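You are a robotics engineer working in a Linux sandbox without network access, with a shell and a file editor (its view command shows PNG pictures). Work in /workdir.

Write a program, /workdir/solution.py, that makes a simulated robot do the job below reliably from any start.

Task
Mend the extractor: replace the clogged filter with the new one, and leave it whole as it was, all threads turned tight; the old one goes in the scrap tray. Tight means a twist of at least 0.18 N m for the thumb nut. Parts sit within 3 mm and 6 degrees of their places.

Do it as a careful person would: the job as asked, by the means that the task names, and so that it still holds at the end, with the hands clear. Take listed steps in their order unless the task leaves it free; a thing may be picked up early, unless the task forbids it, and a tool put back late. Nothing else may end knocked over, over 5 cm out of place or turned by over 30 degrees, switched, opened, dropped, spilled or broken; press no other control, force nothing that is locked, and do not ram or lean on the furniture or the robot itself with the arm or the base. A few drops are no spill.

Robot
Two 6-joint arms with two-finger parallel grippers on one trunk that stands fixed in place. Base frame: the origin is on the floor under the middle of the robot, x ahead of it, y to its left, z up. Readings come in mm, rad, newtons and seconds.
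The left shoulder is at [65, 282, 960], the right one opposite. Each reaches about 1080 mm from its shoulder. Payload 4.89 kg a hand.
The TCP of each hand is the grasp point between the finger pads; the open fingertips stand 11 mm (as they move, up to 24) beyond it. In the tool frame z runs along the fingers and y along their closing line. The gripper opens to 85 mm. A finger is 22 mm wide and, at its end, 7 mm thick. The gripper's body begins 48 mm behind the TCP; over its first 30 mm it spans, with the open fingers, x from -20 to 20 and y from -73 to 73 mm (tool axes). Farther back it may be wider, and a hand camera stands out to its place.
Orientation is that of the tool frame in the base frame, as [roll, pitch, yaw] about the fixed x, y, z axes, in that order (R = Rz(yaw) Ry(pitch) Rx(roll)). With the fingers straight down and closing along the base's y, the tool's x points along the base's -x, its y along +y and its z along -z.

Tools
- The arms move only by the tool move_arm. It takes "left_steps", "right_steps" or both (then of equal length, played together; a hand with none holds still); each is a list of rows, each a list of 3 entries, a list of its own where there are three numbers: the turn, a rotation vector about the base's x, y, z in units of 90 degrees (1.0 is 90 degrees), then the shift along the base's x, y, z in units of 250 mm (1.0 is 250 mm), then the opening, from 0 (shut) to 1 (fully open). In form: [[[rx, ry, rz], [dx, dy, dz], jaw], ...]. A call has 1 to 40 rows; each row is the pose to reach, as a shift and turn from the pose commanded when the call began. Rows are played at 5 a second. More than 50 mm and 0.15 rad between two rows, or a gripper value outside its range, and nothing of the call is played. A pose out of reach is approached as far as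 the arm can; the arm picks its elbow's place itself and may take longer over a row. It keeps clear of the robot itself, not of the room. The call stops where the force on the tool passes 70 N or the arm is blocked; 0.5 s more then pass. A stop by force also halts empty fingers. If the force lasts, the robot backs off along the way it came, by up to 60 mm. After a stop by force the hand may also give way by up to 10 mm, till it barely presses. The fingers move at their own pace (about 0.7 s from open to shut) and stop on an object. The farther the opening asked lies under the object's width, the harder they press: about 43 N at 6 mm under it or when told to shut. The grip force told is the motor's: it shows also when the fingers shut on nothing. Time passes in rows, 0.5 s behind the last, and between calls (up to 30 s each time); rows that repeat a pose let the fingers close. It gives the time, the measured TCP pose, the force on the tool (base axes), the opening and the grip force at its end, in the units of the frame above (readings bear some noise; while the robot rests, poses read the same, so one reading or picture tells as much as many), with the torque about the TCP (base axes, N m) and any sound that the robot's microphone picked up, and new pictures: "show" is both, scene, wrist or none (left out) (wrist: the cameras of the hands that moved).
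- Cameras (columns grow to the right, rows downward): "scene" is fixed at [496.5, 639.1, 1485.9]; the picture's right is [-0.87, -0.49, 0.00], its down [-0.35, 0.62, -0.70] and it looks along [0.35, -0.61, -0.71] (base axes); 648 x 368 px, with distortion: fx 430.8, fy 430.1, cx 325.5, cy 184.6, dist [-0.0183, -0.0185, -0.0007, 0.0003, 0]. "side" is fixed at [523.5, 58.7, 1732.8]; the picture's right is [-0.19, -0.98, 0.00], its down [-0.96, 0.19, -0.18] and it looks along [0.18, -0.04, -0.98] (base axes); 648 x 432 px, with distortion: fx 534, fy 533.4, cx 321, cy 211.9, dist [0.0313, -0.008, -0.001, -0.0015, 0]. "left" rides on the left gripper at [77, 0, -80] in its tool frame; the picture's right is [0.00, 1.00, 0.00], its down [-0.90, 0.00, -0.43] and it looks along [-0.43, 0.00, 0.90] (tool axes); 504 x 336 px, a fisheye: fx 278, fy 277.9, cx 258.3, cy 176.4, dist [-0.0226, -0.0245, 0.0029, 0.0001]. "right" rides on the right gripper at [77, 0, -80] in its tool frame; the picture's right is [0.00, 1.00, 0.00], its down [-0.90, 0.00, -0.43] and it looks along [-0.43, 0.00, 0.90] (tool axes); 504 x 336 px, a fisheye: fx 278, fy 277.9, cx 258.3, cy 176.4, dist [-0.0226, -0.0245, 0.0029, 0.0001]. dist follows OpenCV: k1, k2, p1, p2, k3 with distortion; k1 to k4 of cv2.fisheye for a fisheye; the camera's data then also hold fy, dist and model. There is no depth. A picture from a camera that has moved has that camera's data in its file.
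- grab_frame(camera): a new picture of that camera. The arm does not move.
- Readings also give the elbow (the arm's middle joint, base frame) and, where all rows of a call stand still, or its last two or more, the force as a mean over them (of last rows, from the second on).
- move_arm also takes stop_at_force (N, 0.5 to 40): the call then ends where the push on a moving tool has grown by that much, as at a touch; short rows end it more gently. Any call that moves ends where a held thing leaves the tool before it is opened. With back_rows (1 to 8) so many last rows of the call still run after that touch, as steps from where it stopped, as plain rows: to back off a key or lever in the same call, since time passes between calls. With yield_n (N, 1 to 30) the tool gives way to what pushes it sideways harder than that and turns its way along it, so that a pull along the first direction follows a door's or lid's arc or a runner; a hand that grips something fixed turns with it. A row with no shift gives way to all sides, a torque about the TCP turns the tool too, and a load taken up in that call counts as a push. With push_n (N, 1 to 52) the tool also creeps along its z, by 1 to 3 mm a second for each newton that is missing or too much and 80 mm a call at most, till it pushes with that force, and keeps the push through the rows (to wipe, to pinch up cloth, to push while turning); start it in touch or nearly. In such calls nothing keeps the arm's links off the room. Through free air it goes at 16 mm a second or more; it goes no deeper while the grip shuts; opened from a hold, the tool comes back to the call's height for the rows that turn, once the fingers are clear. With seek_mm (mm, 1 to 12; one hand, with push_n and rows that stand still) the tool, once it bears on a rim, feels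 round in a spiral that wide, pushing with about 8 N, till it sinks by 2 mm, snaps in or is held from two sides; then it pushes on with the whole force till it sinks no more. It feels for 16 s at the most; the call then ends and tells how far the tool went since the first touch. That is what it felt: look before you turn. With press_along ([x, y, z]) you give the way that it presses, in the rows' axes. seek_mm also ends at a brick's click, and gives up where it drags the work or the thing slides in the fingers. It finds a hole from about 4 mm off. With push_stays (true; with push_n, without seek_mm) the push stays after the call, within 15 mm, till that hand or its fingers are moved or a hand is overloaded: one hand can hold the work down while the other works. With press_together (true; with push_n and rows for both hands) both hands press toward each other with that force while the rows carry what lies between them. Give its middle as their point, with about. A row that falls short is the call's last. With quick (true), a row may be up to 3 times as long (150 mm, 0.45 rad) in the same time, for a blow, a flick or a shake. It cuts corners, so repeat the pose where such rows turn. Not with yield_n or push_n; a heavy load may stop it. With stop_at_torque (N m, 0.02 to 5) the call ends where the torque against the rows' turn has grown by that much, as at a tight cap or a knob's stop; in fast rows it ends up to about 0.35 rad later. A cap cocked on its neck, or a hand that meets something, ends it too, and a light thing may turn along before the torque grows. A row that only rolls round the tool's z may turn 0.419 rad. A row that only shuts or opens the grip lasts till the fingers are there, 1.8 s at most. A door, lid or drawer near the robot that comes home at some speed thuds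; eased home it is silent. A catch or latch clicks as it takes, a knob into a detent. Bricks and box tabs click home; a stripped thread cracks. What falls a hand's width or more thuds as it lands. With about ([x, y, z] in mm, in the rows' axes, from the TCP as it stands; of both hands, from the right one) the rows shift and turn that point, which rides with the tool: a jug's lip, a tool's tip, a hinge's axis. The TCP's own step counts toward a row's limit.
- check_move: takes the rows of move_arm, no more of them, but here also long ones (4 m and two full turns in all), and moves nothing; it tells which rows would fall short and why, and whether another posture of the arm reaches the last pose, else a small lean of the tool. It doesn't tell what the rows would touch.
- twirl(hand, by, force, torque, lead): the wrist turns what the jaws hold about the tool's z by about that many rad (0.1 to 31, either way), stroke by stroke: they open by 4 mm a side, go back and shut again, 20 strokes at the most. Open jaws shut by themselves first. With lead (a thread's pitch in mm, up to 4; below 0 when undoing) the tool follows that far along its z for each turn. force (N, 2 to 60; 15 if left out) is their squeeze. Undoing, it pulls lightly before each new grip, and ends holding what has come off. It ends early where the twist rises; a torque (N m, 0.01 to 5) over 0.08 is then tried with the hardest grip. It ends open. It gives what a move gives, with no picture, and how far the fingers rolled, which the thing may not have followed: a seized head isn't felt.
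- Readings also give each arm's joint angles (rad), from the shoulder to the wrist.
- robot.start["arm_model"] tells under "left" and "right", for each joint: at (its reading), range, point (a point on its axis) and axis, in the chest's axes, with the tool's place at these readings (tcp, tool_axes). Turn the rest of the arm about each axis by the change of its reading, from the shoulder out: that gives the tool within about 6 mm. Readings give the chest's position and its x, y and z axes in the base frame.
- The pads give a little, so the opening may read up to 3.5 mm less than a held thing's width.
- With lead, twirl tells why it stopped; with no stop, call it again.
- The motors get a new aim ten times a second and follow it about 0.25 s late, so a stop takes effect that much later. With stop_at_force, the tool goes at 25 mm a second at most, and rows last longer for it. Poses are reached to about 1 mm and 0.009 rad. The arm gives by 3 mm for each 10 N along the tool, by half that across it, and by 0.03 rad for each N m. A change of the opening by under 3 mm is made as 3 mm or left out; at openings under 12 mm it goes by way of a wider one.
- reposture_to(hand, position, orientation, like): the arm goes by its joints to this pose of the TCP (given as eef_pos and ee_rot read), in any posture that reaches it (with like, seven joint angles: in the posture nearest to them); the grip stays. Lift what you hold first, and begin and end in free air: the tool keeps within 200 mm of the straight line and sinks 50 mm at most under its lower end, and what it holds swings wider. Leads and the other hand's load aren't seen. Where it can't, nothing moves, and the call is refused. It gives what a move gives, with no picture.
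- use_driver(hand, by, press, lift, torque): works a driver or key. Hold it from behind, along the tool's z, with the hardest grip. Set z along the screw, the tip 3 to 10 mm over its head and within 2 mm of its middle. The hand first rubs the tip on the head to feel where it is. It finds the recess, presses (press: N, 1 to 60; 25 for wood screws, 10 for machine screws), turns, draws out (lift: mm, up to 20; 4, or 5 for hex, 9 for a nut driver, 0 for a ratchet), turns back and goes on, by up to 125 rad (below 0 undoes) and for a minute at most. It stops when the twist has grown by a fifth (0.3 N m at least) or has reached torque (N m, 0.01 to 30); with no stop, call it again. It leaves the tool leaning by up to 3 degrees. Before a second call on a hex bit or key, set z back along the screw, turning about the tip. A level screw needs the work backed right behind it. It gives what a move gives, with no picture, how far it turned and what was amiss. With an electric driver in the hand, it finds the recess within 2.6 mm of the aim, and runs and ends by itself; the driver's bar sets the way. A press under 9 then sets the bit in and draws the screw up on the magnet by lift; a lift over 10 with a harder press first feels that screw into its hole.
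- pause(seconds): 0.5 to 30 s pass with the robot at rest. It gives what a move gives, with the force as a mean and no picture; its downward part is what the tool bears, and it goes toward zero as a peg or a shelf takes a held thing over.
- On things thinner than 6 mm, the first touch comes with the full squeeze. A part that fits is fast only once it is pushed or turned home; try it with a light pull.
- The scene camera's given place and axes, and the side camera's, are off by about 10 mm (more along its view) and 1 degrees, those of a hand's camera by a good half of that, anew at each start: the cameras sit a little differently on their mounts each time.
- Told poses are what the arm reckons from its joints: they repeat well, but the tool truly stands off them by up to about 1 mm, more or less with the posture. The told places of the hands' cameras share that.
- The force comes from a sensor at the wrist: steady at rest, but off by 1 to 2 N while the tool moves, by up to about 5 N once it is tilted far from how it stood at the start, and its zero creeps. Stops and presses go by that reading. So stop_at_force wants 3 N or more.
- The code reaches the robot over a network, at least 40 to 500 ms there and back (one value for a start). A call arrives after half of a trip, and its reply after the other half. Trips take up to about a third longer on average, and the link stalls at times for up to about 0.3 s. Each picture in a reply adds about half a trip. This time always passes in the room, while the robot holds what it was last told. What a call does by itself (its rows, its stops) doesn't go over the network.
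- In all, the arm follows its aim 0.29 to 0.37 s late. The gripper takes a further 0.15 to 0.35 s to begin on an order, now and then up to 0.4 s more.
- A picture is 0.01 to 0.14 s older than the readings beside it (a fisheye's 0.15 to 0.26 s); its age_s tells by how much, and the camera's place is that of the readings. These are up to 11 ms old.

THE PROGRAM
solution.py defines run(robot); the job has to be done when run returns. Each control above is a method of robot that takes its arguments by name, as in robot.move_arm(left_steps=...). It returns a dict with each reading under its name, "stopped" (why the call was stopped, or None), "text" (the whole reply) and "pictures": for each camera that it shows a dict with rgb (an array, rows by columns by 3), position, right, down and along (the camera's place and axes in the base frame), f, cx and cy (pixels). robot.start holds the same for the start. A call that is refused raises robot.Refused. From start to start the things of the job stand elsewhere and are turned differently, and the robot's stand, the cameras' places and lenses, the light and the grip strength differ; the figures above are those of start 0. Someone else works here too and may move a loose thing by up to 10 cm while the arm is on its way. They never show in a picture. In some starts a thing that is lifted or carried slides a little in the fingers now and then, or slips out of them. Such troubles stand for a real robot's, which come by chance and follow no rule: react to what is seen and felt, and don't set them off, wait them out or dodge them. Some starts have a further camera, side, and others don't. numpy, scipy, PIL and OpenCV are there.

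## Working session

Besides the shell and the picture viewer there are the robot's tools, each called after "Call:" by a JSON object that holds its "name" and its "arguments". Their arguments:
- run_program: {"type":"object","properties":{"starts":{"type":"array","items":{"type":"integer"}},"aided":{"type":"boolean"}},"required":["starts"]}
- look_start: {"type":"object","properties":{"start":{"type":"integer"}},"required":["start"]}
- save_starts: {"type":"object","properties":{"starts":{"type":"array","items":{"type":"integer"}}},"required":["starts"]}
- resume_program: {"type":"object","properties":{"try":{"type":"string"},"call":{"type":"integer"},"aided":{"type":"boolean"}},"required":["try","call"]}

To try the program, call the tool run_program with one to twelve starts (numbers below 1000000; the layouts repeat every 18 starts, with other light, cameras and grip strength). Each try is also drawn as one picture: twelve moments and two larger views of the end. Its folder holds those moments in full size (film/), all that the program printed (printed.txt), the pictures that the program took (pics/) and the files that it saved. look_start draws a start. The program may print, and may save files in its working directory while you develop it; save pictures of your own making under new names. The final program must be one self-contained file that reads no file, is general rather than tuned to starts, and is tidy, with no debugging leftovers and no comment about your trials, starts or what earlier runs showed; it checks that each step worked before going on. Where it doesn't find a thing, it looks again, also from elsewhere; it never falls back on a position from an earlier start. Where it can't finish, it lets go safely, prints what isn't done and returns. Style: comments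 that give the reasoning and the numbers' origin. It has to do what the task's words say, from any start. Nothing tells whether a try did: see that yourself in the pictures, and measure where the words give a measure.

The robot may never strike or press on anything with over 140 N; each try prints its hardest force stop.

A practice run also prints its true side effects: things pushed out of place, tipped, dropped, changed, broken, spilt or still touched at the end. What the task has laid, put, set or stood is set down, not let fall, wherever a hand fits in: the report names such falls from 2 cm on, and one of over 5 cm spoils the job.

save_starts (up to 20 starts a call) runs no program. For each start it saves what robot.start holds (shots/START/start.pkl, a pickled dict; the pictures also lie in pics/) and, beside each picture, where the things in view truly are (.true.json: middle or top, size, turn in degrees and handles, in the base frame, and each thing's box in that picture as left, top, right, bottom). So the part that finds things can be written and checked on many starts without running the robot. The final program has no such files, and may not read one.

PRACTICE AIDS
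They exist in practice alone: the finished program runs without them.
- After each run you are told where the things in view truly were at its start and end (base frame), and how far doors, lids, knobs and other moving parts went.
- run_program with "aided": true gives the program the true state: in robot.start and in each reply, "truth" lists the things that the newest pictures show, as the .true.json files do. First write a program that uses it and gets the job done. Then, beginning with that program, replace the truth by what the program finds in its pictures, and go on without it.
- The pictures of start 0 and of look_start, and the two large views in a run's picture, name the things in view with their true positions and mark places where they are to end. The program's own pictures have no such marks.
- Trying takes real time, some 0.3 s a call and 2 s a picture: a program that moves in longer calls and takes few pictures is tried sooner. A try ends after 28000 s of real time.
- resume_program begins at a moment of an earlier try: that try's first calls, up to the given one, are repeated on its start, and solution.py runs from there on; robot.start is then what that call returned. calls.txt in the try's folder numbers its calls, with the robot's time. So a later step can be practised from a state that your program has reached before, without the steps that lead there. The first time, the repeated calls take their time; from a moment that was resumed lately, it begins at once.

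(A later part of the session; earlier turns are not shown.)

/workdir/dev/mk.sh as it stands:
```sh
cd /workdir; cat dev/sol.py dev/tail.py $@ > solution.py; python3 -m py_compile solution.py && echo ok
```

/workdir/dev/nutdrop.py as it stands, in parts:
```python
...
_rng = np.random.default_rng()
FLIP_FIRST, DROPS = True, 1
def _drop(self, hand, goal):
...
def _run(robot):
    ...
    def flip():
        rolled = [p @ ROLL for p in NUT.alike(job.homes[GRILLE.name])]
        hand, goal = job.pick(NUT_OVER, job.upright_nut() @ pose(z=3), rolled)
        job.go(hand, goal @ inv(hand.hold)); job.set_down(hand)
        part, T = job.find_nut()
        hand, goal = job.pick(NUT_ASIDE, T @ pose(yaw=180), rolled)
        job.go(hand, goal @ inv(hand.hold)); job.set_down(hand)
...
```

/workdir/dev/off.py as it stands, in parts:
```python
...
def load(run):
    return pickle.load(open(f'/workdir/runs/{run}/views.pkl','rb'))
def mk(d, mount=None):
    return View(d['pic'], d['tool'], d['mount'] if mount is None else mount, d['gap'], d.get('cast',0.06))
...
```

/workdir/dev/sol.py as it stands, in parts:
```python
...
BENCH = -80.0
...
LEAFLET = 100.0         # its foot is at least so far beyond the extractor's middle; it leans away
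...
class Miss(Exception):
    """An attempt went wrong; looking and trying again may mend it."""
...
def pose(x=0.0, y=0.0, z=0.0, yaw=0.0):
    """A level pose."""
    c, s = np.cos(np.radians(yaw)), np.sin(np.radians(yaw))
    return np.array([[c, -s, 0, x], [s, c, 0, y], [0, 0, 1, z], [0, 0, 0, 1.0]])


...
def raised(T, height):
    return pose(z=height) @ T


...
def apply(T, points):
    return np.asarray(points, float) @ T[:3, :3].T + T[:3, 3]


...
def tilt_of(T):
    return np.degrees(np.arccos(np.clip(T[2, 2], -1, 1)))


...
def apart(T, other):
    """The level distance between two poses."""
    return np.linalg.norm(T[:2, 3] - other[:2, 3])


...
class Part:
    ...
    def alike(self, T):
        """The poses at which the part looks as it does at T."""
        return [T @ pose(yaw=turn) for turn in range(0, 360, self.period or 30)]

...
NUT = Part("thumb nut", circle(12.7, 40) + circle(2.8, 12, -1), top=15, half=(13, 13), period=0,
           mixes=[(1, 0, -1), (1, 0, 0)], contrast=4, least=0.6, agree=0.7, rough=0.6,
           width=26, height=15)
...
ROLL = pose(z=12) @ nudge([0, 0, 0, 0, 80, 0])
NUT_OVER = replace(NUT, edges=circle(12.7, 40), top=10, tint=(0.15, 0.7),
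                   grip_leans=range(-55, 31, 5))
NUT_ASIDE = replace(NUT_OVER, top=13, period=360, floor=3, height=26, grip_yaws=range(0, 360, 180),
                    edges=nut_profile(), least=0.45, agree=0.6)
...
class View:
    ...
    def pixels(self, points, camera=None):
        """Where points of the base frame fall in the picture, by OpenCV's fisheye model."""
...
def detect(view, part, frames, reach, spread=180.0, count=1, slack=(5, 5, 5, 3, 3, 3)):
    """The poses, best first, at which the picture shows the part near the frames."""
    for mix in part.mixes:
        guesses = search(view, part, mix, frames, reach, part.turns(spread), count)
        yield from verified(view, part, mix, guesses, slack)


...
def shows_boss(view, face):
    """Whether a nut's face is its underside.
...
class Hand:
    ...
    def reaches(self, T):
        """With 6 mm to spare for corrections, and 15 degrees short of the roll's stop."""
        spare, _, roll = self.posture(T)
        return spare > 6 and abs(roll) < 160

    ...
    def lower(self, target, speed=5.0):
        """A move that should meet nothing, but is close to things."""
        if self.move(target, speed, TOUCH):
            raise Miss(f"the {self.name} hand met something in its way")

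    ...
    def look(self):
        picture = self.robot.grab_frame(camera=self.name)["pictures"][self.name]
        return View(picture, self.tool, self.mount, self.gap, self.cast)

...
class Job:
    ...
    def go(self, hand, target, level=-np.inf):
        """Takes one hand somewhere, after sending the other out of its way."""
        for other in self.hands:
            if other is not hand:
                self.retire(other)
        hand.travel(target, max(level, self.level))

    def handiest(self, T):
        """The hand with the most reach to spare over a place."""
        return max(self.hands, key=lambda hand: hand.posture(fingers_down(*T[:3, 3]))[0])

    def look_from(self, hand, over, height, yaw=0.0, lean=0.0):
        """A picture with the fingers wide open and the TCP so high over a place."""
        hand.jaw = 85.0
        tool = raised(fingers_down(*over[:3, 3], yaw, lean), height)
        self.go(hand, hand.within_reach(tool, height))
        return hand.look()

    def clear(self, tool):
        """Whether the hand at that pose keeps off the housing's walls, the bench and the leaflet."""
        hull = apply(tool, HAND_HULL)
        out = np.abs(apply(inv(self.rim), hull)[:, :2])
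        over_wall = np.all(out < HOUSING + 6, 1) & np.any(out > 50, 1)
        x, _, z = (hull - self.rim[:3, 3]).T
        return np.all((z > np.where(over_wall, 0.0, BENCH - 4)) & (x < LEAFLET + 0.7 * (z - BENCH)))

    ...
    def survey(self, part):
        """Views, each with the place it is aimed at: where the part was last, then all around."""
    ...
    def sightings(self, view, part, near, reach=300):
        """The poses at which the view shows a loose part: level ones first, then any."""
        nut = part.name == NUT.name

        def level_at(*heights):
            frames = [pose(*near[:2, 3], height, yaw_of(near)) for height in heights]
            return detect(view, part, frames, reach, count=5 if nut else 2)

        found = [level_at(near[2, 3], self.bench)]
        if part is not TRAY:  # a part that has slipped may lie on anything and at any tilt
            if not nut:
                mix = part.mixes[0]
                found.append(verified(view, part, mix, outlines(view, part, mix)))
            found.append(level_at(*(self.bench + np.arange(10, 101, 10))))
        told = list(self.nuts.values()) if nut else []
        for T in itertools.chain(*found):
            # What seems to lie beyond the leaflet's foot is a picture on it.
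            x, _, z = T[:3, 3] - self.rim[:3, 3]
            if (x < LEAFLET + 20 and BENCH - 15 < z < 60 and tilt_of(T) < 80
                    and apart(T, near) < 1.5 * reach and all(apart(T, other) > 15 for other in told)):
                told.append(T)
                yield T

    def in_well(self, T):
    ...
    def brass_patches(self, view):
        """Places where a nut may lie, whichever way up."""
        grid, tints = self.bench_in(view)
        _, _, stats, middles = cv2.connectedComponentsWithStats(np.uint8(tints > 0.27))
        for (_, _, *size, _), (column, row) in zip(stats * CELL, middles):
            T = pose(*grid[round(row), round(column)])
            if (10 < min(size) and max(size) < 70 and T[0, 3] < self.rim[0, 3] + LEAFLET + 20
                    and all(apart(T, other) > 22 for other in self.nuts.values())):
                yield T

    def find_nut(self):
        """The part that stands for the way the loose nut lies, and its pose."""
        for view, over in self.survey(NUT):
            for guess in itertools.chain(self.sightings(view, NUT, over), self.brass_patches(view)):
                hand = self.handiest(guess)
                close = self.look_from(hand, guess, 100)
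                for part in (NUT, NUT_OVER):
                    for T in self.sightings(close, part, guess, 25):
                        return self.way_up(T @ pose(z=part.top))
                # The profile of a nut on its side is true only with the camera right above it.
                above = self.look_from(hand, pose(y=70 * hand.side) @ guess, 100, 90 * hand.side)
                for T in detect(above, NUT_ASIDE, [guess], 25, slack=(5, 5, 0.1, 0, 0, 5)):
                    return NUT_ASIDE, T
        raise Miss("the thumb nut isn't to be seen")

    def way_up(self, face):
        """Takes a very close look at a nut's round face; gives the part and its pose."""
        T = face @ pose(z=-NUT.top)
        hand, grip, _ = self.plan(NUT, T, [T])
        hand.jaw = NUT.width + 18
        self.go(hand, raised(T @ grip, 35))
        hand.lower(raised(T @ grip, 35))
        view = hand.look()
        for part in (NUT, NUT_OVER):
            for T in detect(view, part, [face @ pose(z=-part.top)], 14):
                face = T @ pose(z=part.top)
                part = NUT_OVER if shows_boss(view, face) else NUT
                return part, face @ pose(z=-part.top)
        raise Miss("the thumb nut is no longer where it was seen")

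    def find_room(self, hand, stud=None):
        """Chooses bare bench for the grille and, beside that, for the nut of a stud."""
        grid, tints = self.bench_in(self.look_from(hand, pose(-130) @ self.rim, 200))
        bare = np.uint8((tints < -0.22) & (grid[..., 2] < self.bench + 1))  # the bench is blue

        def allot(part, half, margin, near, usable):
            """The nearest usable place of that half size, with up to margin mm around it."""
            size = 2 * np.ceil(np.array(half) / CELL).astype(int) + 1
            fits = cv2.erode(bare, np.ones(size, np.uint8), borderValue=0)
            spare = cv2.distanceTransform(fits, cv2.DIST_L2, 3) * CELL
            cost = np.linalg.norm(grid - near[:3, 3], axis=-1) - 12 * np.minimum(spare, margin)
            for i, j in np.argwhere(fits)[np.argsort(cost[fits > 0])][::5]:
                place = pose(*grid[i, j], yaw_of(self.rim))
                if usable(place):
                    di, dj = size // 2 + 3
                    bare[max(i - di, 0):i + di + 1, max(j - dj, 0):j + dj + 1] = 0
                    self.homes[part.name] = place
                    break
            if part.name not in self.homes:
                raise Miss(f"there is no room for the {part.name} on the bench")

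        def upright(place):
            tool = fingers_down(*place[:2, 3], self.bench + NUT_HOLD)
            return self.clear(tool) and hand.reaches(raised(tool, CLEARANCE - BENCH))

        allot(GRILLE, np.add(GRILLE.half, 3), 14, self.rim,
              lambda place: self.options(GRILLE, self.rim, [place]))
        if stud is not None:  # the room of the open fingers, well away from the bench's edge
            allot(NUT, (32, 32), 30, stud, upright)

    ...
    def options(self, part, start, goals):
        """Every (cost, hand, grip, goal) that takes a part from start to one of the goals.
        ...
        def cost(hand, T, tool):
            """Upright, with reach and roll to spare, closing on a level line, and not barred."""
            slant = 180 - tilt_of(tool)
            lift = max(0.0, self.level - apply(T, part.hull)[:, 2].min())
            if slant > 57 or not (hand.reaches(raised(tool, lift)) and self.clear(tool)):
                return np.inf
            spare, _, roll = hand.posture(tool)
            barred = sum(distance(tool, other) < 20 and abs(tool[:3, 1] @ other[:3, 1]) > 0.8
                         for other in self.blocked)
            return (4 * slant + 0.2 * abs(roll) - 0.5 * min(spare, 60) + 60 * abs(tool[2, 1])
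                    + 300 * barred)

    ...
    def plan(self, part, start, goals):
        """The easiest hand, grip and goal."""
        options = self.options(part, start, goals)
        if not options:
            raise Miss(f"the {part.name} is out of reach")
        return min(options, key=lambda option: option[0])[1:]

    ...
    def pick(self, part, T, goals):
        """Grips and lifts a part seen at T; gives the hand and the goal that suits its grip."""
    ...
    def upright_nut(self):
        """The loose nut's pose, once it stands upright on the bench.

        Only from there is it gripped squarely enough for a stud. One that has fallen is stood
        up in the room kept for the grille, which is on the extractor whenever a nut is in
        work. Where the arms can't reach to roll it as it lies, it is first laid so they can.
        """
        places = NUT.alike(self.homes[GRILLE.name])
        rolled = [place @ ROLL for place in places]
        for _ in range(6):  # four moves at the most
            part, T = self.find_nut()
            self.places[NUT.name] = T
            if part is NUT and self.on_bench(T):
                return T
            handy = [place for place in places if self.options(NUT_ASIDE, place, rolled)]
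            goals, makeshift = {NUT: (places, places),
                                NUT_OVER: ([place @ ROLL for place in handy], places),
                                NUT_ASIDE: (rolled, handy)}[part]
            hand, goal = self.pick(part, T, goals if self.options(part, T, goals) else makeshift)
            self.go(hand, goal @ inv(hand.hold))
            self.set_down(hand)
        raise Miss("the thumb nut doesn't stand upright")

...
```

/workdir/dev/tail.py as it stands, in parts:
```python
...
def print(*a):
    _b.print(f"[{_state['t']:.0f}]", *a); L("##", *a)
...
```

```bash
cd /workdir; for s in 16 22; do grep -n "CAL\|NUTIS\|PLAN\|##" runs/016_start$s/log.txt | cut -c1-170 | head -12; done; awk '/NUTIS/{n++} n==1' runs/016_start22/log.txt | tail -42 | cut -c1-200
```

```text
30:[   43.0] CAL left [806.61  30.2  819.12] yaw 90.14 tilt 0.0 [ 72.94   0.13 -81.91] cast 0.054
52:[   75.0] CAL right [807.64  29.22 819.12] yaw 89.88 tilt 0.0 [ 74.73  -2.33 -77.32] cast 0.054
87:[  357.9] PLAN right tilt 1 1 post [187.  25.   5.] [187.  25.   5.] goal [671.57   6.17 737.7 ] yaw 89.89 tilt 1.1
93:[  370.1] NUTIS UP [672.63   5.37 739.42] yaw 89.87 tilt 0.7
94:[  370.1] PLAN left tilt 55 28 post [ 84. -39. -53.] [179. -38.  -2.] goal [ 690.26 -147.53  751.12] yaw 149.88 tilt 80.0
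161:[  471.8] PLAN left tilt 5 5 post [ 77. -34. -12.] [ 77. -34. -12.] goal [ 680.81 -132.25  741.67] yaw -3.42 tilt 28.1
167:[  484.3] NUTIS OVER [ 688.43 -140.88  733.94] yaw -1.39 tilt 32.0
168:[  484.3] ##   setback: the thumb nut is out of reach
211:[  539.1] PLAN left tilt 2 2 post [ 83. -33. -12.] [ 83. -33. -12.] goal [ 680.58 -132.62  741.68] yaw -3.07 tilt 26.5
216:[  551.4] ##   setback: the thumb nut is no longer where it was seen
246:[  597.9] PLAN left tilt 4 4 post [ 81. -34. -12.] [ 81. -34. -12.] goal [ 679.79 -132.47  743.15] yaw -3.24 tilt 27.3
251:[  610.2] ##   setback: the thumb nut is no longer where it was seen
32:[   54.8] CAL left [857.39 -20.4  820.04] yaw 89.86 tilt 0.0 [ 75.33   1.81 -76.25] cast 0.047
54:[   86.8] CAL right [856.78 -20.11 820.04] yaw 90.32 tilt 0.0 [ 73.95  -1.82 -67.31] cast 0.041
86:[  324.7] PLAN left tilt 1 1 post [115. -25.  -4.] [115. -25.  -4.] goal [720.81 -41.23 739.58] yaw 90.34 tilt 1.3
92:[  336.5] NUTIS UP [721.37 -41.56 740.54] yaw 90.33 tilt 0.7
93:[  336.5] ##   setback: the thumb nut is out of reach
103:[  348.6] PLAN left tilt 1 1 post [119. -26.  -4.] [119. -26.  -4.] goal [721.5  -41.07 738.19] yaw 90.33 tilt 0.7
109:[  360.6] NUTIS UP [721.34 -40.96 741.39] yaw 90.33 tilt 1.1
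110:[  360.6] PLAN right tilt 56 28 post [ 281.    3. -120.] [343.   4. -12.] goal [ 737.75 -194.78  752.04] yaw -179.68 tilt 80.0
169:[  458.0] PLAN right tilt 1 1 post [226.   8.  -8.] [226.   8.  -8.] goal [ 721.15 -191.93  744.91] yaw 0.27 tilt 19.3
173:[  464.5] ##   setback: the thumb nut is no longer where it was seen
211:[  512.6] PLAN right tilt 1 1 post [229.   8.  -8.] [229.   8.  -8.] goal [ 721.79 -191.22  741.69] yaw -0.31 tilt 19.3
215:[  518.8] ##   setback: the thumb nut is no longer where it was seen
[  336.5] NUTIS UP [721.37 -41.56 740.54] yaw 90.33 tilt 0.7
[  336.5] ##   setback: the thumb nut is out of reach
[  339.5]   recover>rise l 721.6 -41.3 904.8 | -179.5 -1.2 150.5 F 0.2 -0.2 -0.1 T -0.01 g 44.4  
[  339.5] RECOVERED
[  343.5]   go>retire l 560.0 399.8 1059.7 | 179.9 0.0 -180.0 F 0.6 0.0 -0.4 T 0.02 g 44.4  
[  346.8]   look_from>go r 721.5 -41.2 900.5 | 180.0 0.0 -179.8 F 0.2 -0.5 0.1 T 0.01 g 85.2  
[  346.8] VIEW 22 survey look_from
[  346.8] DET 22 find_nut thumb nut [720.93 -41.51 740.01] yaw 90.33 tilt 1.6 ERR [ 0.1 -0.4 -0.5] 0.0 tilt 0
[  348.6]   look_from>go r 720.7 -41.6 874.1 | 180.0 0.0 -179.8 F -0.2 0.0 0.2 T 0.01 g 85.2  
[  348.6] VIEW 23 find_nut look_from
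[  348.6] DET 23 find_nut thumb nut [721.5  -41.07 738.19] yaw 90.33 tilt 0.7 ERR [ 0.49 -0.16 -2.31] 0.0 tilt 0
[  348.6] PLAN left tilt 1 1 post [119. -26.  -4.] [119. -26.  -4.] goal [721.5  -41.07 738.19] yaw 90.33 tilt 0.7
[  352.4]   go>retire r 559.9 -400.6 1059.7 | 180.0 0.0 -179.8 F 0.3 0.2 -0.5 T 0.0 g 85.2  
[  356.4]   way_up>go l 721.1 -41.3 874.1 | 179.3 -0.3 150.5 F 0.6 0.4 0.0 T 0.01 g 44.4  
[  360.6]   way_up>lower l 721.8 -41.3 798.4 | 179.3 -0.3 150.6 F 0.3 0.4 0.1 T 0.0 g 44.4  
[  360.6] VIEW 24 find_nut way_up
[  360.6] DET 24 way_up thumb nut [721.34 -40.96 741.39] yaw 90.33 tilt 1.1 ERR [ 0.41 -0.1   0.88] 0.0 tilt 0
```

```bash
cd /workdir && sed -n 110,174p runs/016_start22/log.txt | cut -c1-170 | grep -v "look_from>go\|rise"; python3 dev/off.py 016_start22 4 1 27 28 29 30 31 32 33 34 35 36 37 38
```

```text
[  360.6] PLAN right tilt 56 28 post [ 281.    3. -120.] [343.   4. -12.] goal [ 737.75 -194.78  752.04] yaw -179.68 tilt 80.0
[  367.2]   go>retire l 560.2 400.1 1060.1 | 180.0 0.1 179.8 F 1.0 0.1 -0.2 T 0.01 g 44.4  
[  372.0]   pick>go r 659.1 -185.5 942.7 | -177.3 -34.8 113.2 F 0.2 0.6 0.4 T 0.07 g 44.1  
[  375.4]   pick>go r 717.8 -55.1 873.1 | -178.4 -55.6 73.8 F 0.4 1.9 0.9 T 0.0 g 44.1  
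[  375.4] VIEW 25 pick confirm
[  375.4] DET 25 confirm thumb nut [721.22 -40.71 740.04] yaw 90.33 tilt 0.0 ERR [ 0.22  0.29 -0.46] 0.0 tilt 0
[  378.7]   pick>lower r 717.5 -54.4 821.5 | -180.0 -54.9 75.2 F 0.0 2.3 0.8 T -0.08 g 44.1  
[  378.7] VIEW 26 pick confirm
[  378.7] DET 26 confirm thumb nut [720.73 -41.04 740.04] yaw 90.33 tilt 0.0 ERR [-0.27 -0.04 -0.46] 0.0 tilt 0
[  381.3]   pick>lower r 717.3 -54.8 791.0 | -180.0 -54.9 75.2 F -0.7 2.6 0.7 T -0.11 g 44.1  
[  381.3] VIEW 27 pick confirm
[  381.3] DET 27 confirm thumb nut [720.66 -40.65 740.05] yaw 90.33 tilt 0.0 ERR [-0.34  0.35 -0.45] 0.0 tilt 0
[  382.8]   pick>lower r 717.1 -54.7 785.3 | -180.0 -54.9 75.2 F 0.1 2.0 0.4 T -0.04 g 44.1  
[  385.2]   flip>pick r 717.0 -54.6 764.9 | -180.0 -54.9 75.2 F 0.5 1.9 1.1 T 0.01 g 44.1  
[  387.1]   pick>set_jaw r 717.0 -54.6 763.9 | 179.9 -55.1 75.3 F -0.1 2.1 1.2 T -0.06 g 25.2  
[  392.5]   flip>pick r 716.9 -54.0 874.0 | 179.9 -55.1 75.3 F 0.0 1.8 -0.1 T -0.06 g 25.2  
[  397.3]   flip>go r 716.8 -157.2 879.5 | 170.0 1.6 145.9 F -0.3 0.5 -1.0 T -0.04 g 25.2  
[  399.8]   flip>go r 716.5 -198.9 882.4 | 163.7 23.5 171.0 F -0.8 1.5 -0.3 T -0.13 g 25.2  
[  408.6]   flip>set_down r 717.0 -198.7 769.7 | 163.7 23.5 171.0 F 0.6 1.4 1.8 T -0.07 g 25.2 row 40 (right hand): TOUCH; the commanded pose now lies on the row's l 
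[  410.3]   let_go>set_jaw r 716.9 -198.4 770.3 | 163.7 23.5 170.9 F -0.1 1.6 3.1 T -0.1 g 39.9  
[  415.1] VIEW 28 survey look_from | mb nut [729.0, -191.0, 753.0] y90.0 t90
[  415.1] DET 28 find_nut thumb nut [880.48  15.01 741.19] yaw -179.64 tilt 2.8 ERR [ 23.43 -31.35 -82.32] 0.0 tilt 0
[  418.4]   go>retire r 559.7 -400.0 1059.2 | 179.9 0.2 179.9 F 0.0 0.2 -0.6 T -0.01 g 85.2  
[  422.1] VIEW 29 find_nut look_from | mb nut [729.0, -191.0, 753.0] y90.0 t90
[  426.3] VIEW 30 find_nut look_from | mb nut [729.0, -191.0, 753.0] y90.0 t90
[  426.3] DET 28 find_nut thumb nut [869.94   3.66 752.64] yaw -179.65 tilt 1.8 ERR [ 12.87 -42.57 -70.87] 0.0 tilt 0
[  430.8] VIEW 31 find_nut look_from | mb nut [729.0, -191.0, 753.0] y90.0 t90
[  435.0] VIEW 32 find_nut look_from | mb nut [729.0, -191.0, 753.0] y90.0 t90
[  435.0] DET 28 find_nut thumb nut [855.86  46.02 824.76] yaw -179.63 tilt 3.4 ERR [-1.55 -0.15  1.25] 0.0 tilt 0
[  435.0] DET 28 find_nut thumb nut [857.89  48.62 823.32] yaw -179.61 tilt 3.7 ERR [ 0.44  2.42 -0.19] 0.0 tilt 0
[  435.0] DET 28 find_nut thumb nut [861.33  52.97 820.86] yaw -179.60 tilt 4.0 ERR [ 3.85  6.76 -2.66] 0.0 tilt 0
[  435.0] DET 28 find_nut thumb nut [867.13  60.44 816.69] yaw -179.56 tilt 4.7 ERR [ 9.59 14.17 -6.83] 0.0 tilt 0
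[  442.1] VIEW 33 find_nut look_from | mb nut [729.0, -191.0, 753.0] y90.0 t90
[  442.1] DET 33 find_nut thumb nut [856.98  45.55 825.61] yaw -179.56 tilt 0.3 ERR [ 0.01 -0.45  2.11] 0.0 tilt 0
[  442.1] DET 33 find_nut thumb nut [856.76  45.28 826.25] yaw -179.56 tilt 1.4 ERR [-0.2  -0.54  2.75] 0.0 tilt 0
[  442.1] DET 33 find_nut thumb nut [856.92  45.56 825.7 ] yaw -179.56 tilt 0.4 ERR [-0.03 -0.44  2.2 ] 0.0 tilt 0
[  442.1] DET 33 find_nut thumb nut [856.95  45.53 825.65] yaw -179.56 tilt 0.4 ERR [-0.01 -0.45  2.15] 0.0 tilt 0
[  442.1] DET 33 find_nut thumb nut [856.77  45.29 826.25] yaw -179.56 tilt 1.3 ERR [-0.2  -0.54  2.74] 0.0 tilt 0
[  442.1] DET 33 find_nut thumb nut [859.75  44.84 824.04] yaw -179.56 tilt 0.5 ERR [ 2.81 -1.16  0.54] 0.0 tilt 0
[  442.1] DET 33 find_nut thumb nut [859.89  44.55 823.84] yaw -179.54 tilt 1.7 ERR [ 3.   -1.26  0.34] 0.0 tilt 0
[  442.1] DET 33 find_nut thumb nut [859.58  44.88 824.41] yaw -179.56 tilt 0.5 ERR [ 2.65 -1.12  0.91] 0.0 tilt 0
[  442.1] DET 33 find_nut thumb nut [859.54  44.9  824.53] yaw -179.56 tilt 0.5 ERR [ 2.6  -1.1   1.03] 0.0 tilt 0
[  442.1] DET 33 find_nut thumb nut [858.59  44.9  826.69] yaw -179.54 tilt 2.0 ERR [ 1.78 -0.93  3.18] 0.0 tilt 0
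[  442.1] DET 33 find_nut thumb nut [859.78  44.57 824.1 ] yaw -179.54 tilt 1.7 ERR [ 2.89 -1.24  0.6 ] 0.0 tilt 0
[  447.2] VIEW 34 find_nut look_from | mb nut [729.0, -191.0, 753.0] y90.0 t90
[  447.2] DET 28 find_nut thumb nut [865.75  58.68 817.7 ] yaw -179.57 tilt 4.7 ERR [ 8.2  12.41 -5.82] 0.0 tilt 0
[  455.3]   go>retire l 559.9 399.8 1059.7 | -179.7 0.2 180.0 F 0.9 -0.1 0.0 T 0.01 g 84.9  
[  458.0] VIEW 35 find_nut look_from | mb nut [729.0, -191.0, 753.0] y90.0 t90
[  458.0] DET 35 find_nut thumb nut [ 722.8  -191.85  749.63] yaw 0.27 tilt 19.3 ERR [-3.72 -0.75  3.7 ] 0.0 tilt 90
[  458.0] PLAN right tilt 1 1 post [226.   8.  -8.] [226.   8.  -8.] goal [ 721.15 -191.93  744.91] yaw 0.27 tilt 19.3
[  460.8]   way_up>go r 724.7 -191.8 874.4 | -179.1 0.5 -179.5 F 0.6 0.0 -0.4 T 0.0 g 44.1  
[  464.5]   way_up>lower r 724.2 -191.5 808.1 | -179.1 0.5 -179.5 F 0.3 0.6 -0.2 T 0.03 g 44.1  
[  464.5] VIEW 36 find_nut way_up | mb nut [729.0, -191.0, 753.0] y90.0 t90
[  464.5] ##   setback: the thumb nut is no longer where it was seen
```

View /workdir/dev/g.png

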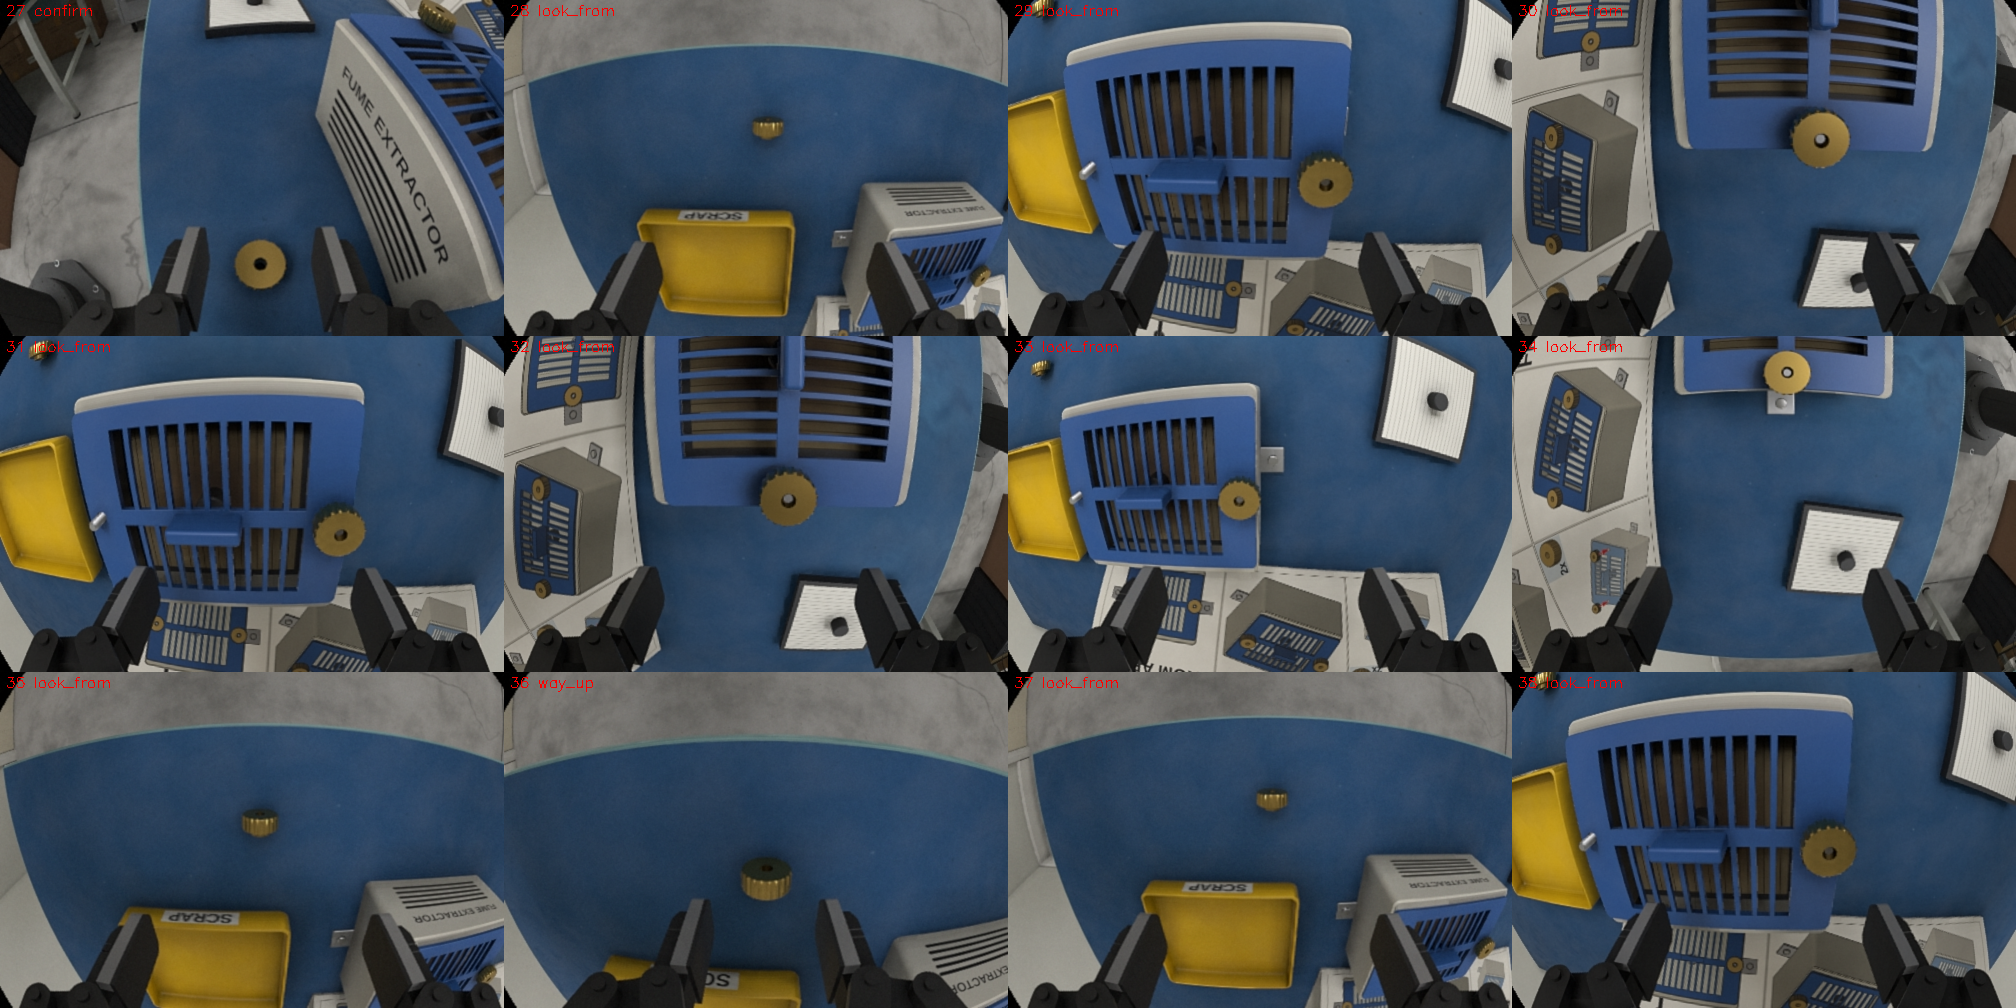

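```bash
cd /workdir/dev && cat > ed.py <<'EOF'
s=open('/workdir/dev/sol.py').read()
def rep(a,b,n=1):
    global s
    assert s.count(a)==n,(s.count(a),a)
    s=s.replace(a,b)
def between(a,b,new):
    global s
    i=s.index(a); j=s.index(b,i); assert s.count(a)==1,a
    s=s[:i]+new+s[j:]
def save(): open('/workdir/dev/sol.py','w').write(s)
EOF
python3 - <<'EOF'
from ed import *
rep('''        told = list(self.nuts.values()) if nut else []
        for T in itertools.chain(*found):
            # What seems to lie beyond the leaflet's foot is a picture on it.
            x, _, z = T[:3, 3] - self.rim[:3, 3]
            if (x < LEAFLET + 20 and BENCH - 15 < z < 60 and tilt_of(T) < 80
                    and apart(T, near) < 1.5 * reach and all(apart(T, other) > 15 for other in told)):
                told.append(T)
                yield T
''','''        told = []
        for T in itertools.chain(*found):
            if (self.believable(T) and apart(T, near) < 1.5 * reach
                    and all(apart(T, other) > 15 for other in told)
                    and not (nut and self.other_nut(view, T @ pose(z=part.top)))):
                told.append(T)
                yield T

    def believable(self, T):
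        """What seems to lie beyond the leaflet's foot is a picture on the leaflet."""
        x, _, z = T[:3, 3] - self.rim[:3, 3]
        return x < LEAFLET + 20 and BENCH - 15 < z < 60 and tilt_of(T) < 80

    def other_nut(self, view, T):
        """Whether the line of sight to T passes through the nut that isn't in work."""
        eye = view.camera[:3, 3]
        ray = (T[:3, 3] - eye) / np.linalg.norm(T[:3, 3] - eye)
        return any(np.linalg.norm(np.cross(ray, apply(nut, [0, 0, 12]) - eye)) < 13
                   for nut in self.nuts.values())
''')
rep('''            if (10 < min(size) and max(size) < 70 and T[0, 3] < self.rim[0, 3] + LEAFLET + 20
                    and all(apart(T, other) > 22 for other in self.nuts.values())):
''','''            if 10 < min(size) <= max(size) < 70 and self.believable(T) and not self.other_nut(view, T):
''')
between("    def find_nut(self):","    def find_room(",'''    def find_nut(self):
        """The part that stands for the way the loose nut lies, and its pose."""
        for view, over in self.survey(NUT):
            for guess in itertools.chain(self.sightings(view, NUT, over), self.brass_patches(view)):
                hand = self.handiest(guess)
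                close = self.look_from(hand, guess, 100)
                for found in self.way_up(close, NUT, guess):
                    return found
                # The profile of a nut on its side is true only with the camera right above it.
                above = self.look_from(hand, pose(y=70 * hand.side) @ guess, 100, 90 * hand.side)
                for T in detect(above, NUT_ASIDE, [guess], 25, slack=(5, 5, 0.1, 0, 0, 5)):
                    return NUT_ASIDE, T
                for found in self.way_up(close, NUT_OVER, guess):
                    return found
        raise Miss("the thumb nut isn't to be seen")

    def way_up(self, view, part, guess):
        """If the view shows the part's round face, what a look from 35 mm over it makes of it."""
        T = next(self.sightings(view, part, guess, 25), None)
        if T is None or not self.options(NUT, T, [T]):
            return
        hand, grip, _ = self.plan(NUT, T, [T])
        hand.jaw = NUT.width + 18
        self.go(hand, raised(T @ grip, 35))
        hand.lower(raised(T @ grip, 35))
        view, face = hand.look(), T @ pose(z=part.top)
        for model in (NUT, NUT_OVER):
            for T in detect(view, model, [face @ pose(z=-model.top)], 14):
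                part = NUT_OVER if shows_boss(view, T @ pose(z=model.top)) else NUT
                yield part, T @ pose(z=model.top - part.top)

''')
rep("top=10, tint=(0.15, 0.7),","top=10, agree=0.8, tint=(0.15, 0.7),")
rep('''            slant = 180 - tilt_of(tool)
            lift = max(0.0, self.level - apply(T, part.hull)[:, 2].min())
            if slant > 57 or not (hand.reaches(raised(tool, lift)) and self.clear(tool)):
                return np.inf
''','''            slant = 180 - tilt_of(tool)
            if slant > 57:
                return np.inf
            lift = max(0.0, self.level - apply(T, part.hull)[:, 2].min())
            if not (hand.reaches(raised(tool, lift)) and self.clear(tool)):
                return np.inf
''')
rep('''            goals, makeshift = {NUT: (places, places),
                                NUT_OVER: ([place @ ROLL for place in handy], places),
                                NUT_ASIDE: (rolled, handy)}[part]
''','''            halfway = [goal for place in handy for goal in NUT.alike(place @ ROLL)]
            goals, makeshift = {NUT: (places, places), NUT_OVER: (halfway, places),
                                NUT_ASIDE: (rolled, handy)}[part]
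''')
save()
EOF
python3 - <<'EOF'
s=open('nutdrop.py').read()
s=s.replace("job.pick(NUT_OVER, job.upright_nut() @ pose(z=3), rolled)","job.pick(NUT_OVER, job.upright_nut() @ pose(z=3), [g for r in rolled for g in NUT.alike(r)])")
s=s.replace("FLIP_FIRST, DROPS = True, 1","FLIP_FIRST, DROPS = True, 3")
open('nutdrop.py','w').write(s)
EOF
cat > t27.py <<'EOF'
from off import *
rows=pickle.load(open('t21.pkl','rb')); C={}; res={}
for r in rows:
    if r[2]<90 or r[3]>240: continue
    V=C.setdefault(r[0],None) or load(r[0]); C[r[0]]=V
    d=V[r[1]]; v=mk(d)
    if r[0]=='014_start23' and d['hand']=='left': v.cast=-0.08
    t=min([t for t in d['truth'] if t['name']=='thumb nut'],key=lambda t:abs(np.linalg.norm(v.camera[:3,3]-t['centre'])-r[3]))
    c=np.array(t['centre']); p=v.pixels(c)
    if not(60<p[1]<270 and 150<p[0]<360): continue
    T=next(detect(v,NUT_OVER,[pose(c[0],c[1],c[2]-7.5)],14),None)
    res.setdefault(r[3]<175,[]).append([np.nan]*4 if T is None else [*(apply(T,[0,0,7.5])-c),tilt_of(T)])
for k,x in res.items():
    x=np.array(x); print(k,len(x),np.isnan(x[:,0]).mean(),np.nanpercentile(x,[5,50,95],axis=0))
EOF
python3 t27.py; sh mk.sh dev/nutdrop.py
```

```text
False 112 0.05357142857142857 [[-0.86 -1.86 -2.77  0.51]
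 [ 0.77  0.12 -1.39  1.45]
 [ 1.68  2.06  1.79  5.63]]
True 101 0.009900990099009901 [[-0.03 -1.06 -2.49  0.43]
 [ 1.06  0.42 -1.05  1.31]
 [ 2.05  1.6   1.15  3.47]]
ok
```

Call:
{"name": "run_program", "arguments": {"starts": [16,22,5,9,12,31], "aided": true}}

```text
start 16: the program ran to its end; ended at 1147 s after 384 calls; force stops 0; side effects: none; picture: runs/017_start16/film.png
truly, at the start (base frame, mm): new filter middle [825.0, 217.0, 753.0], turned -139.0 degrees; filter grille middle [807.0, 30.0, 832.0], turned -90.0 degrees; thumb nut middle [807.0, 96.0, 831.0], turned -90.0 degrees; thumb nut middle [807.0, -35.0, 831.0], turned -90.0 degrees; clogged filter middle [807.0, 30.0, 803.0], turned -90.0 degrees; scrap tray top [842.0, -195.0, 744.0], turned -90.0 degrees
truly, at the end (base frame, mm): new filter middle [825.0, 217.0, 753.0], turned -139.0 degrees; filter grille middle [807.0, 30.0, 832.0], turned -90.0 degrees; thumb nut middle [807.0, 96.0, 831.0], turned -90.0 degrees; thumb nut middle [751.0, -108.0, 747.0], turned 86.0 degrees; clogged filter middle [807.0, 30.0, 803.0], turned -90.0 degrees; scrap tray top [846.0, -196.0, 744.0], turned -91.0 degrees; scrap tray middle [846.0, -196.0, 754.0], turned -91.0 degrees; extractor leaflet middle [1042.0, 17.0, 873.0], turned -92.0 degrees
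[687]   setback: the thumb nut is no longer where it was seen
[710]   setback: the thumb nut is no longer where it was seen
[955]   setback: the thumb nut is no longer where it was seen
[992]   setback: the fingers met something on their way to the thumb nut
[1023]   setback: the thumb nut is no longer where it was seen
[1061]   setback: the right hand met something in its way
[1106]   setback: the thumb nut is no longer where it was seen
[1144]   setback: the right hand met something in its way
[1147] FAILED 4

start 22: the program ran to its end; ended at 1010 s after 314 calls; force stops 0; side effects: none; picture: runs/017_start22/film.png
truly, at the start (base frame, mm): new filter middle [785.0, 223.0, 753.0], turned 83.0 degrees; filter grille middle [857.0, -20.0, 832.0], turned -90.0 degrees; thumb nut middle [857.0, 46.0, 831.0], turned -90.0 degrees; thumb nut middle [857.0, -85.0, 831.0], turned -90.0 degrees; clogged filter middle [857.0, -20.0, 803.0], turned -90.0 degrees; scrap tray top [892.0, -245.0, 744.0], turned -90.0 degrees
truly, at the end (base frame, mm): new filter middle [785.0, 223.0, 753.0], turned 83.0 degrees; filter grille middle [857.0, -20.0, 832.0], turned -90.0 degrees; thumb nut middle [744.0, -211.0, 748.0], turned 75.0 degrees; thumb nut middle [857.0, -86.0, 831.0], turned -90.0 degrees; clogged filter middle [857.0, -20.0, 803.0], turned -90.0 degrees; scrap tray top [892.0, -245.0, 744.0], turned -90.0 degrees; scrap tray middle [892.0, -245.0, 754.0], turned -90.0 degrees; extractor leaflet middle [1074.0, 76.0, 873.0], turned -96.0 degrees
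[1010] all recovered

start 5: the program ran to its end; ended at 1991 s after 447 calls; force stops 0; side effects: fx nut1 on the floor; picture: runs/017_start5/film.png
truly, at the start (base frame, mm): new filter middle [757.0, 252.0, 753.0], turned 165.0 degrees; filter grille middle [807.0, 30.0, 832.0], turned -90.0 degrees; thumb nut middle [807.0, 96.0, 831.0], turned -90.0 degrees; thumb nut middle [807.0, -35.0, 831.0], turned -90.0 degrees; clogged filter middle [807.0, 30.0, 803.0], turned -90.0 degrees; scrap tray top [842.0, -195.0, 744.0], turned -90.0 degrees; scrap tray middle [842.0, -195.0, 754.0], turned -90.0 degrees
truly, at the end (base frame, mm): new filter middle [757.0, 252.0, 753.0], turned 165.0 degrees; filter grille middle [807.0, 30.0, 832.0], turned -90.0 degrees; thumb nut middle [807.0, 96.0, 831.0], turned -90.0 degrees; thumb nut middle [238.0, -1215.0, 13.0], turned 132.0 degrees; clogged filter middle [807.0, 30.0, 803.0], turned -90.0 degrees; scrap tray top [842.0, -195.0, 744.0], turned -90.0 degrees; scrap tray middle [842.0, -195.0, 754.0], turned -90.0 degrees; extractor leaflet middle [1045.0, -66.0, 873.0], turned -89.0 degrees
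[957]   setback: the thumb nut isn't to be seen
[1159]   setback: the thumb nut isn't to be seen
[1356]   setback: the thumb nut isn't to be seen
[1566]   setback: the thumb nut isn't to be seen
[1779]   setback: the thumb nut isn't to be seen
[1983]   setback: the thumb nut isn't to be seen
[1991] FAILED 3

start 9: the program ran to its end; ended at 535 s after 145 calls; force stops 0; side effects: none; picture: runs/017_start9/film.png
truly, at the start (base frame, mm): new filter middle [720.0, 339.0, 753.0], turned 82.0 degrees; filter grille middle [807.0, 130.0, 832.0], turned -90.0 degrees; thumb nut middle [807.0, 196.0, 831.0], turned -90.0 degrees; thumb nut middle [807.0, 65.0, 831.0], turned -90.0 degrees; clogged filter middle [807.0, 130.0, 803.0], turned -90.0 degrees; scrap tray top [842.0, -95.0, 744.0], turned -90.0 degrees; scrap tray middle [842.0, -95.0, 754.0], turned -90.0 degrees
truly, at the end (base frame, mm): new filter middle [720.0, 339.0, 753.0], turned 82.0 degrees; filter grille middle [807.0, 130.0, 832.0], turned -90.0 degrees; thumb nut middle [739.0, -152.0, 753.0], turned -166.0 degrees; thumb nut middle [807.0, 64.0, 831.0], turned -90.0 degrees; clogged filter middle [807.0, 130.0, 803.0], turned -90.0 degrees; scrap tray top [845.0, -95.0, 744.0], turned -89.0 degrees; scrap tray middle [845.0, -95.0, 754.0], turned -89.0 degrees; extractor leaflet middle [1036.0, 137.0, 873.0], turned -90.0 degrees
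[350]   setback: the thumb nut slipped out of the fingers
[406]   setback: the fingers met something on their way to the thumb nut
[437]   setback: the fingers met something on their way to the thumb nut
[469]   setback: the fingers met something on their way to the thumb nut
[500]   setback: the fingers met something on their way to the thumb nut
[532]   setback: the fingers met something on their way to the thumb nut
[534] FAILED 0

start 12: the program ran to its end; ended at 1695 s after 464 calls; force stops 0; side effects: none; picture: runs/017_start12/film.png
truly, at the start (base frame, mm): new filter middle [830.0, 177.0, 753.0], turned 74.0 degrees; filter grille middle [857.0, -20.0, 832.0], turned -90.0 degrees; thumb nut middle [857.0, 46.0, 831.0], turned -90.0 degrees; thumb nut middle [857.0, -85.0, 831.0], turned -90.0 degrees; clogged filter middle [857.0, -20.0, 803.0], turned -90.0 degrees; scrap tray top [892.0, -245.0, 744.0], turned -90.0 degrees
truly, at the end (base frame, mm): new filter middle [830.0, 177.0, 753.0], turned 74.0 degrees; filter grille middle [857.0, -20.0, 832.0], turned -90.0 degrees; thumb nut middle [857.0, 46.0, 831.0], turned -90.0 degrees; thumb nut middle [839.0, -155.0, 752.0], turned 78.0 degrees; clogged filter middle [857.0, -20.0, 803.0], turned -90.0 degrees; scrap tray top [892.0, -245.0, 744.0], turned -90.0 degrees; scrap tray middle [892.0, -245.0, 754.0], turned -90.0 degrees; extractor leaflet middle [1087.0, -64.0, 873.0], turned -91.0 degrees
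[303]   setback: the thumb nut slipped out of the fingers
[973]   setback: the thumb nut isn't to be seen
[993]   setback: the thumb nut is out of reach
[1175]   setback: the thumb nut isn't to be seen
[1336]   setback: the thumb nut isn't to be seen
[1508]   setback: the thumb nut isn't to be seen
[1685]   setback: the thumb nut isn't to be seen
[1695] FAILED 4

start 31: the program ran to its end; ended at 1321 s after 401 calls; force stops 0; side effects: none; picture: runs/017_start31/film.png
truly, at the start (base frame, mm): new filter middle [850.0, 242.0, 753.0], turned 77.0 degrees; filter grille middle [857.0, 30.0, 832.0], turned -90.0 degrees; thumb nut middle [857.0, 96.0, 831.0], turned -90.0 degrees; thumb nut middle [857.0, -35.0, 831.0], turned -90.0 degrees; clogged filter middle [857.0, 30.0, 803.0], turned -90.0 degrees; scrap tray top [892.0, -195.0, 744.0], turned -90.0 degrees
truly, at the end (base frame, mm): new filter middle [850.0, 242.0, 753.0], turned 77.0 degrees; filter grille middle [857.0, 30.0, 832.0], turned -90.0 degrees; thumb nut middle [738.0, -146.0, 748.0], turned -62.0 degrees; thumb nut middle [857.0, -36.0, 831.0], turned -90.0 degrees; clogged filter middle [857.0, 30.0, 803.0], turned -90.0 degrees; scrap tray top [892.0, -195.0, 744.0], turned -90.0 degrees; scrap tray middle [892.0, -195.0, 754.0], turned -90.0 degrees; extractor leaflet middle [1087.0, -5.0, 873.0], turned -91.0 degrees
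[333]   setback: the thumb nut slipped out of the fingers
[460]   setback: the thumb nut slipped out of the fingers
[512]   setback: the fingers didn't get hold of the thumb nut
[1226]   setback: the thumb nut slipped out of the fingers
[1321] all recovered
```

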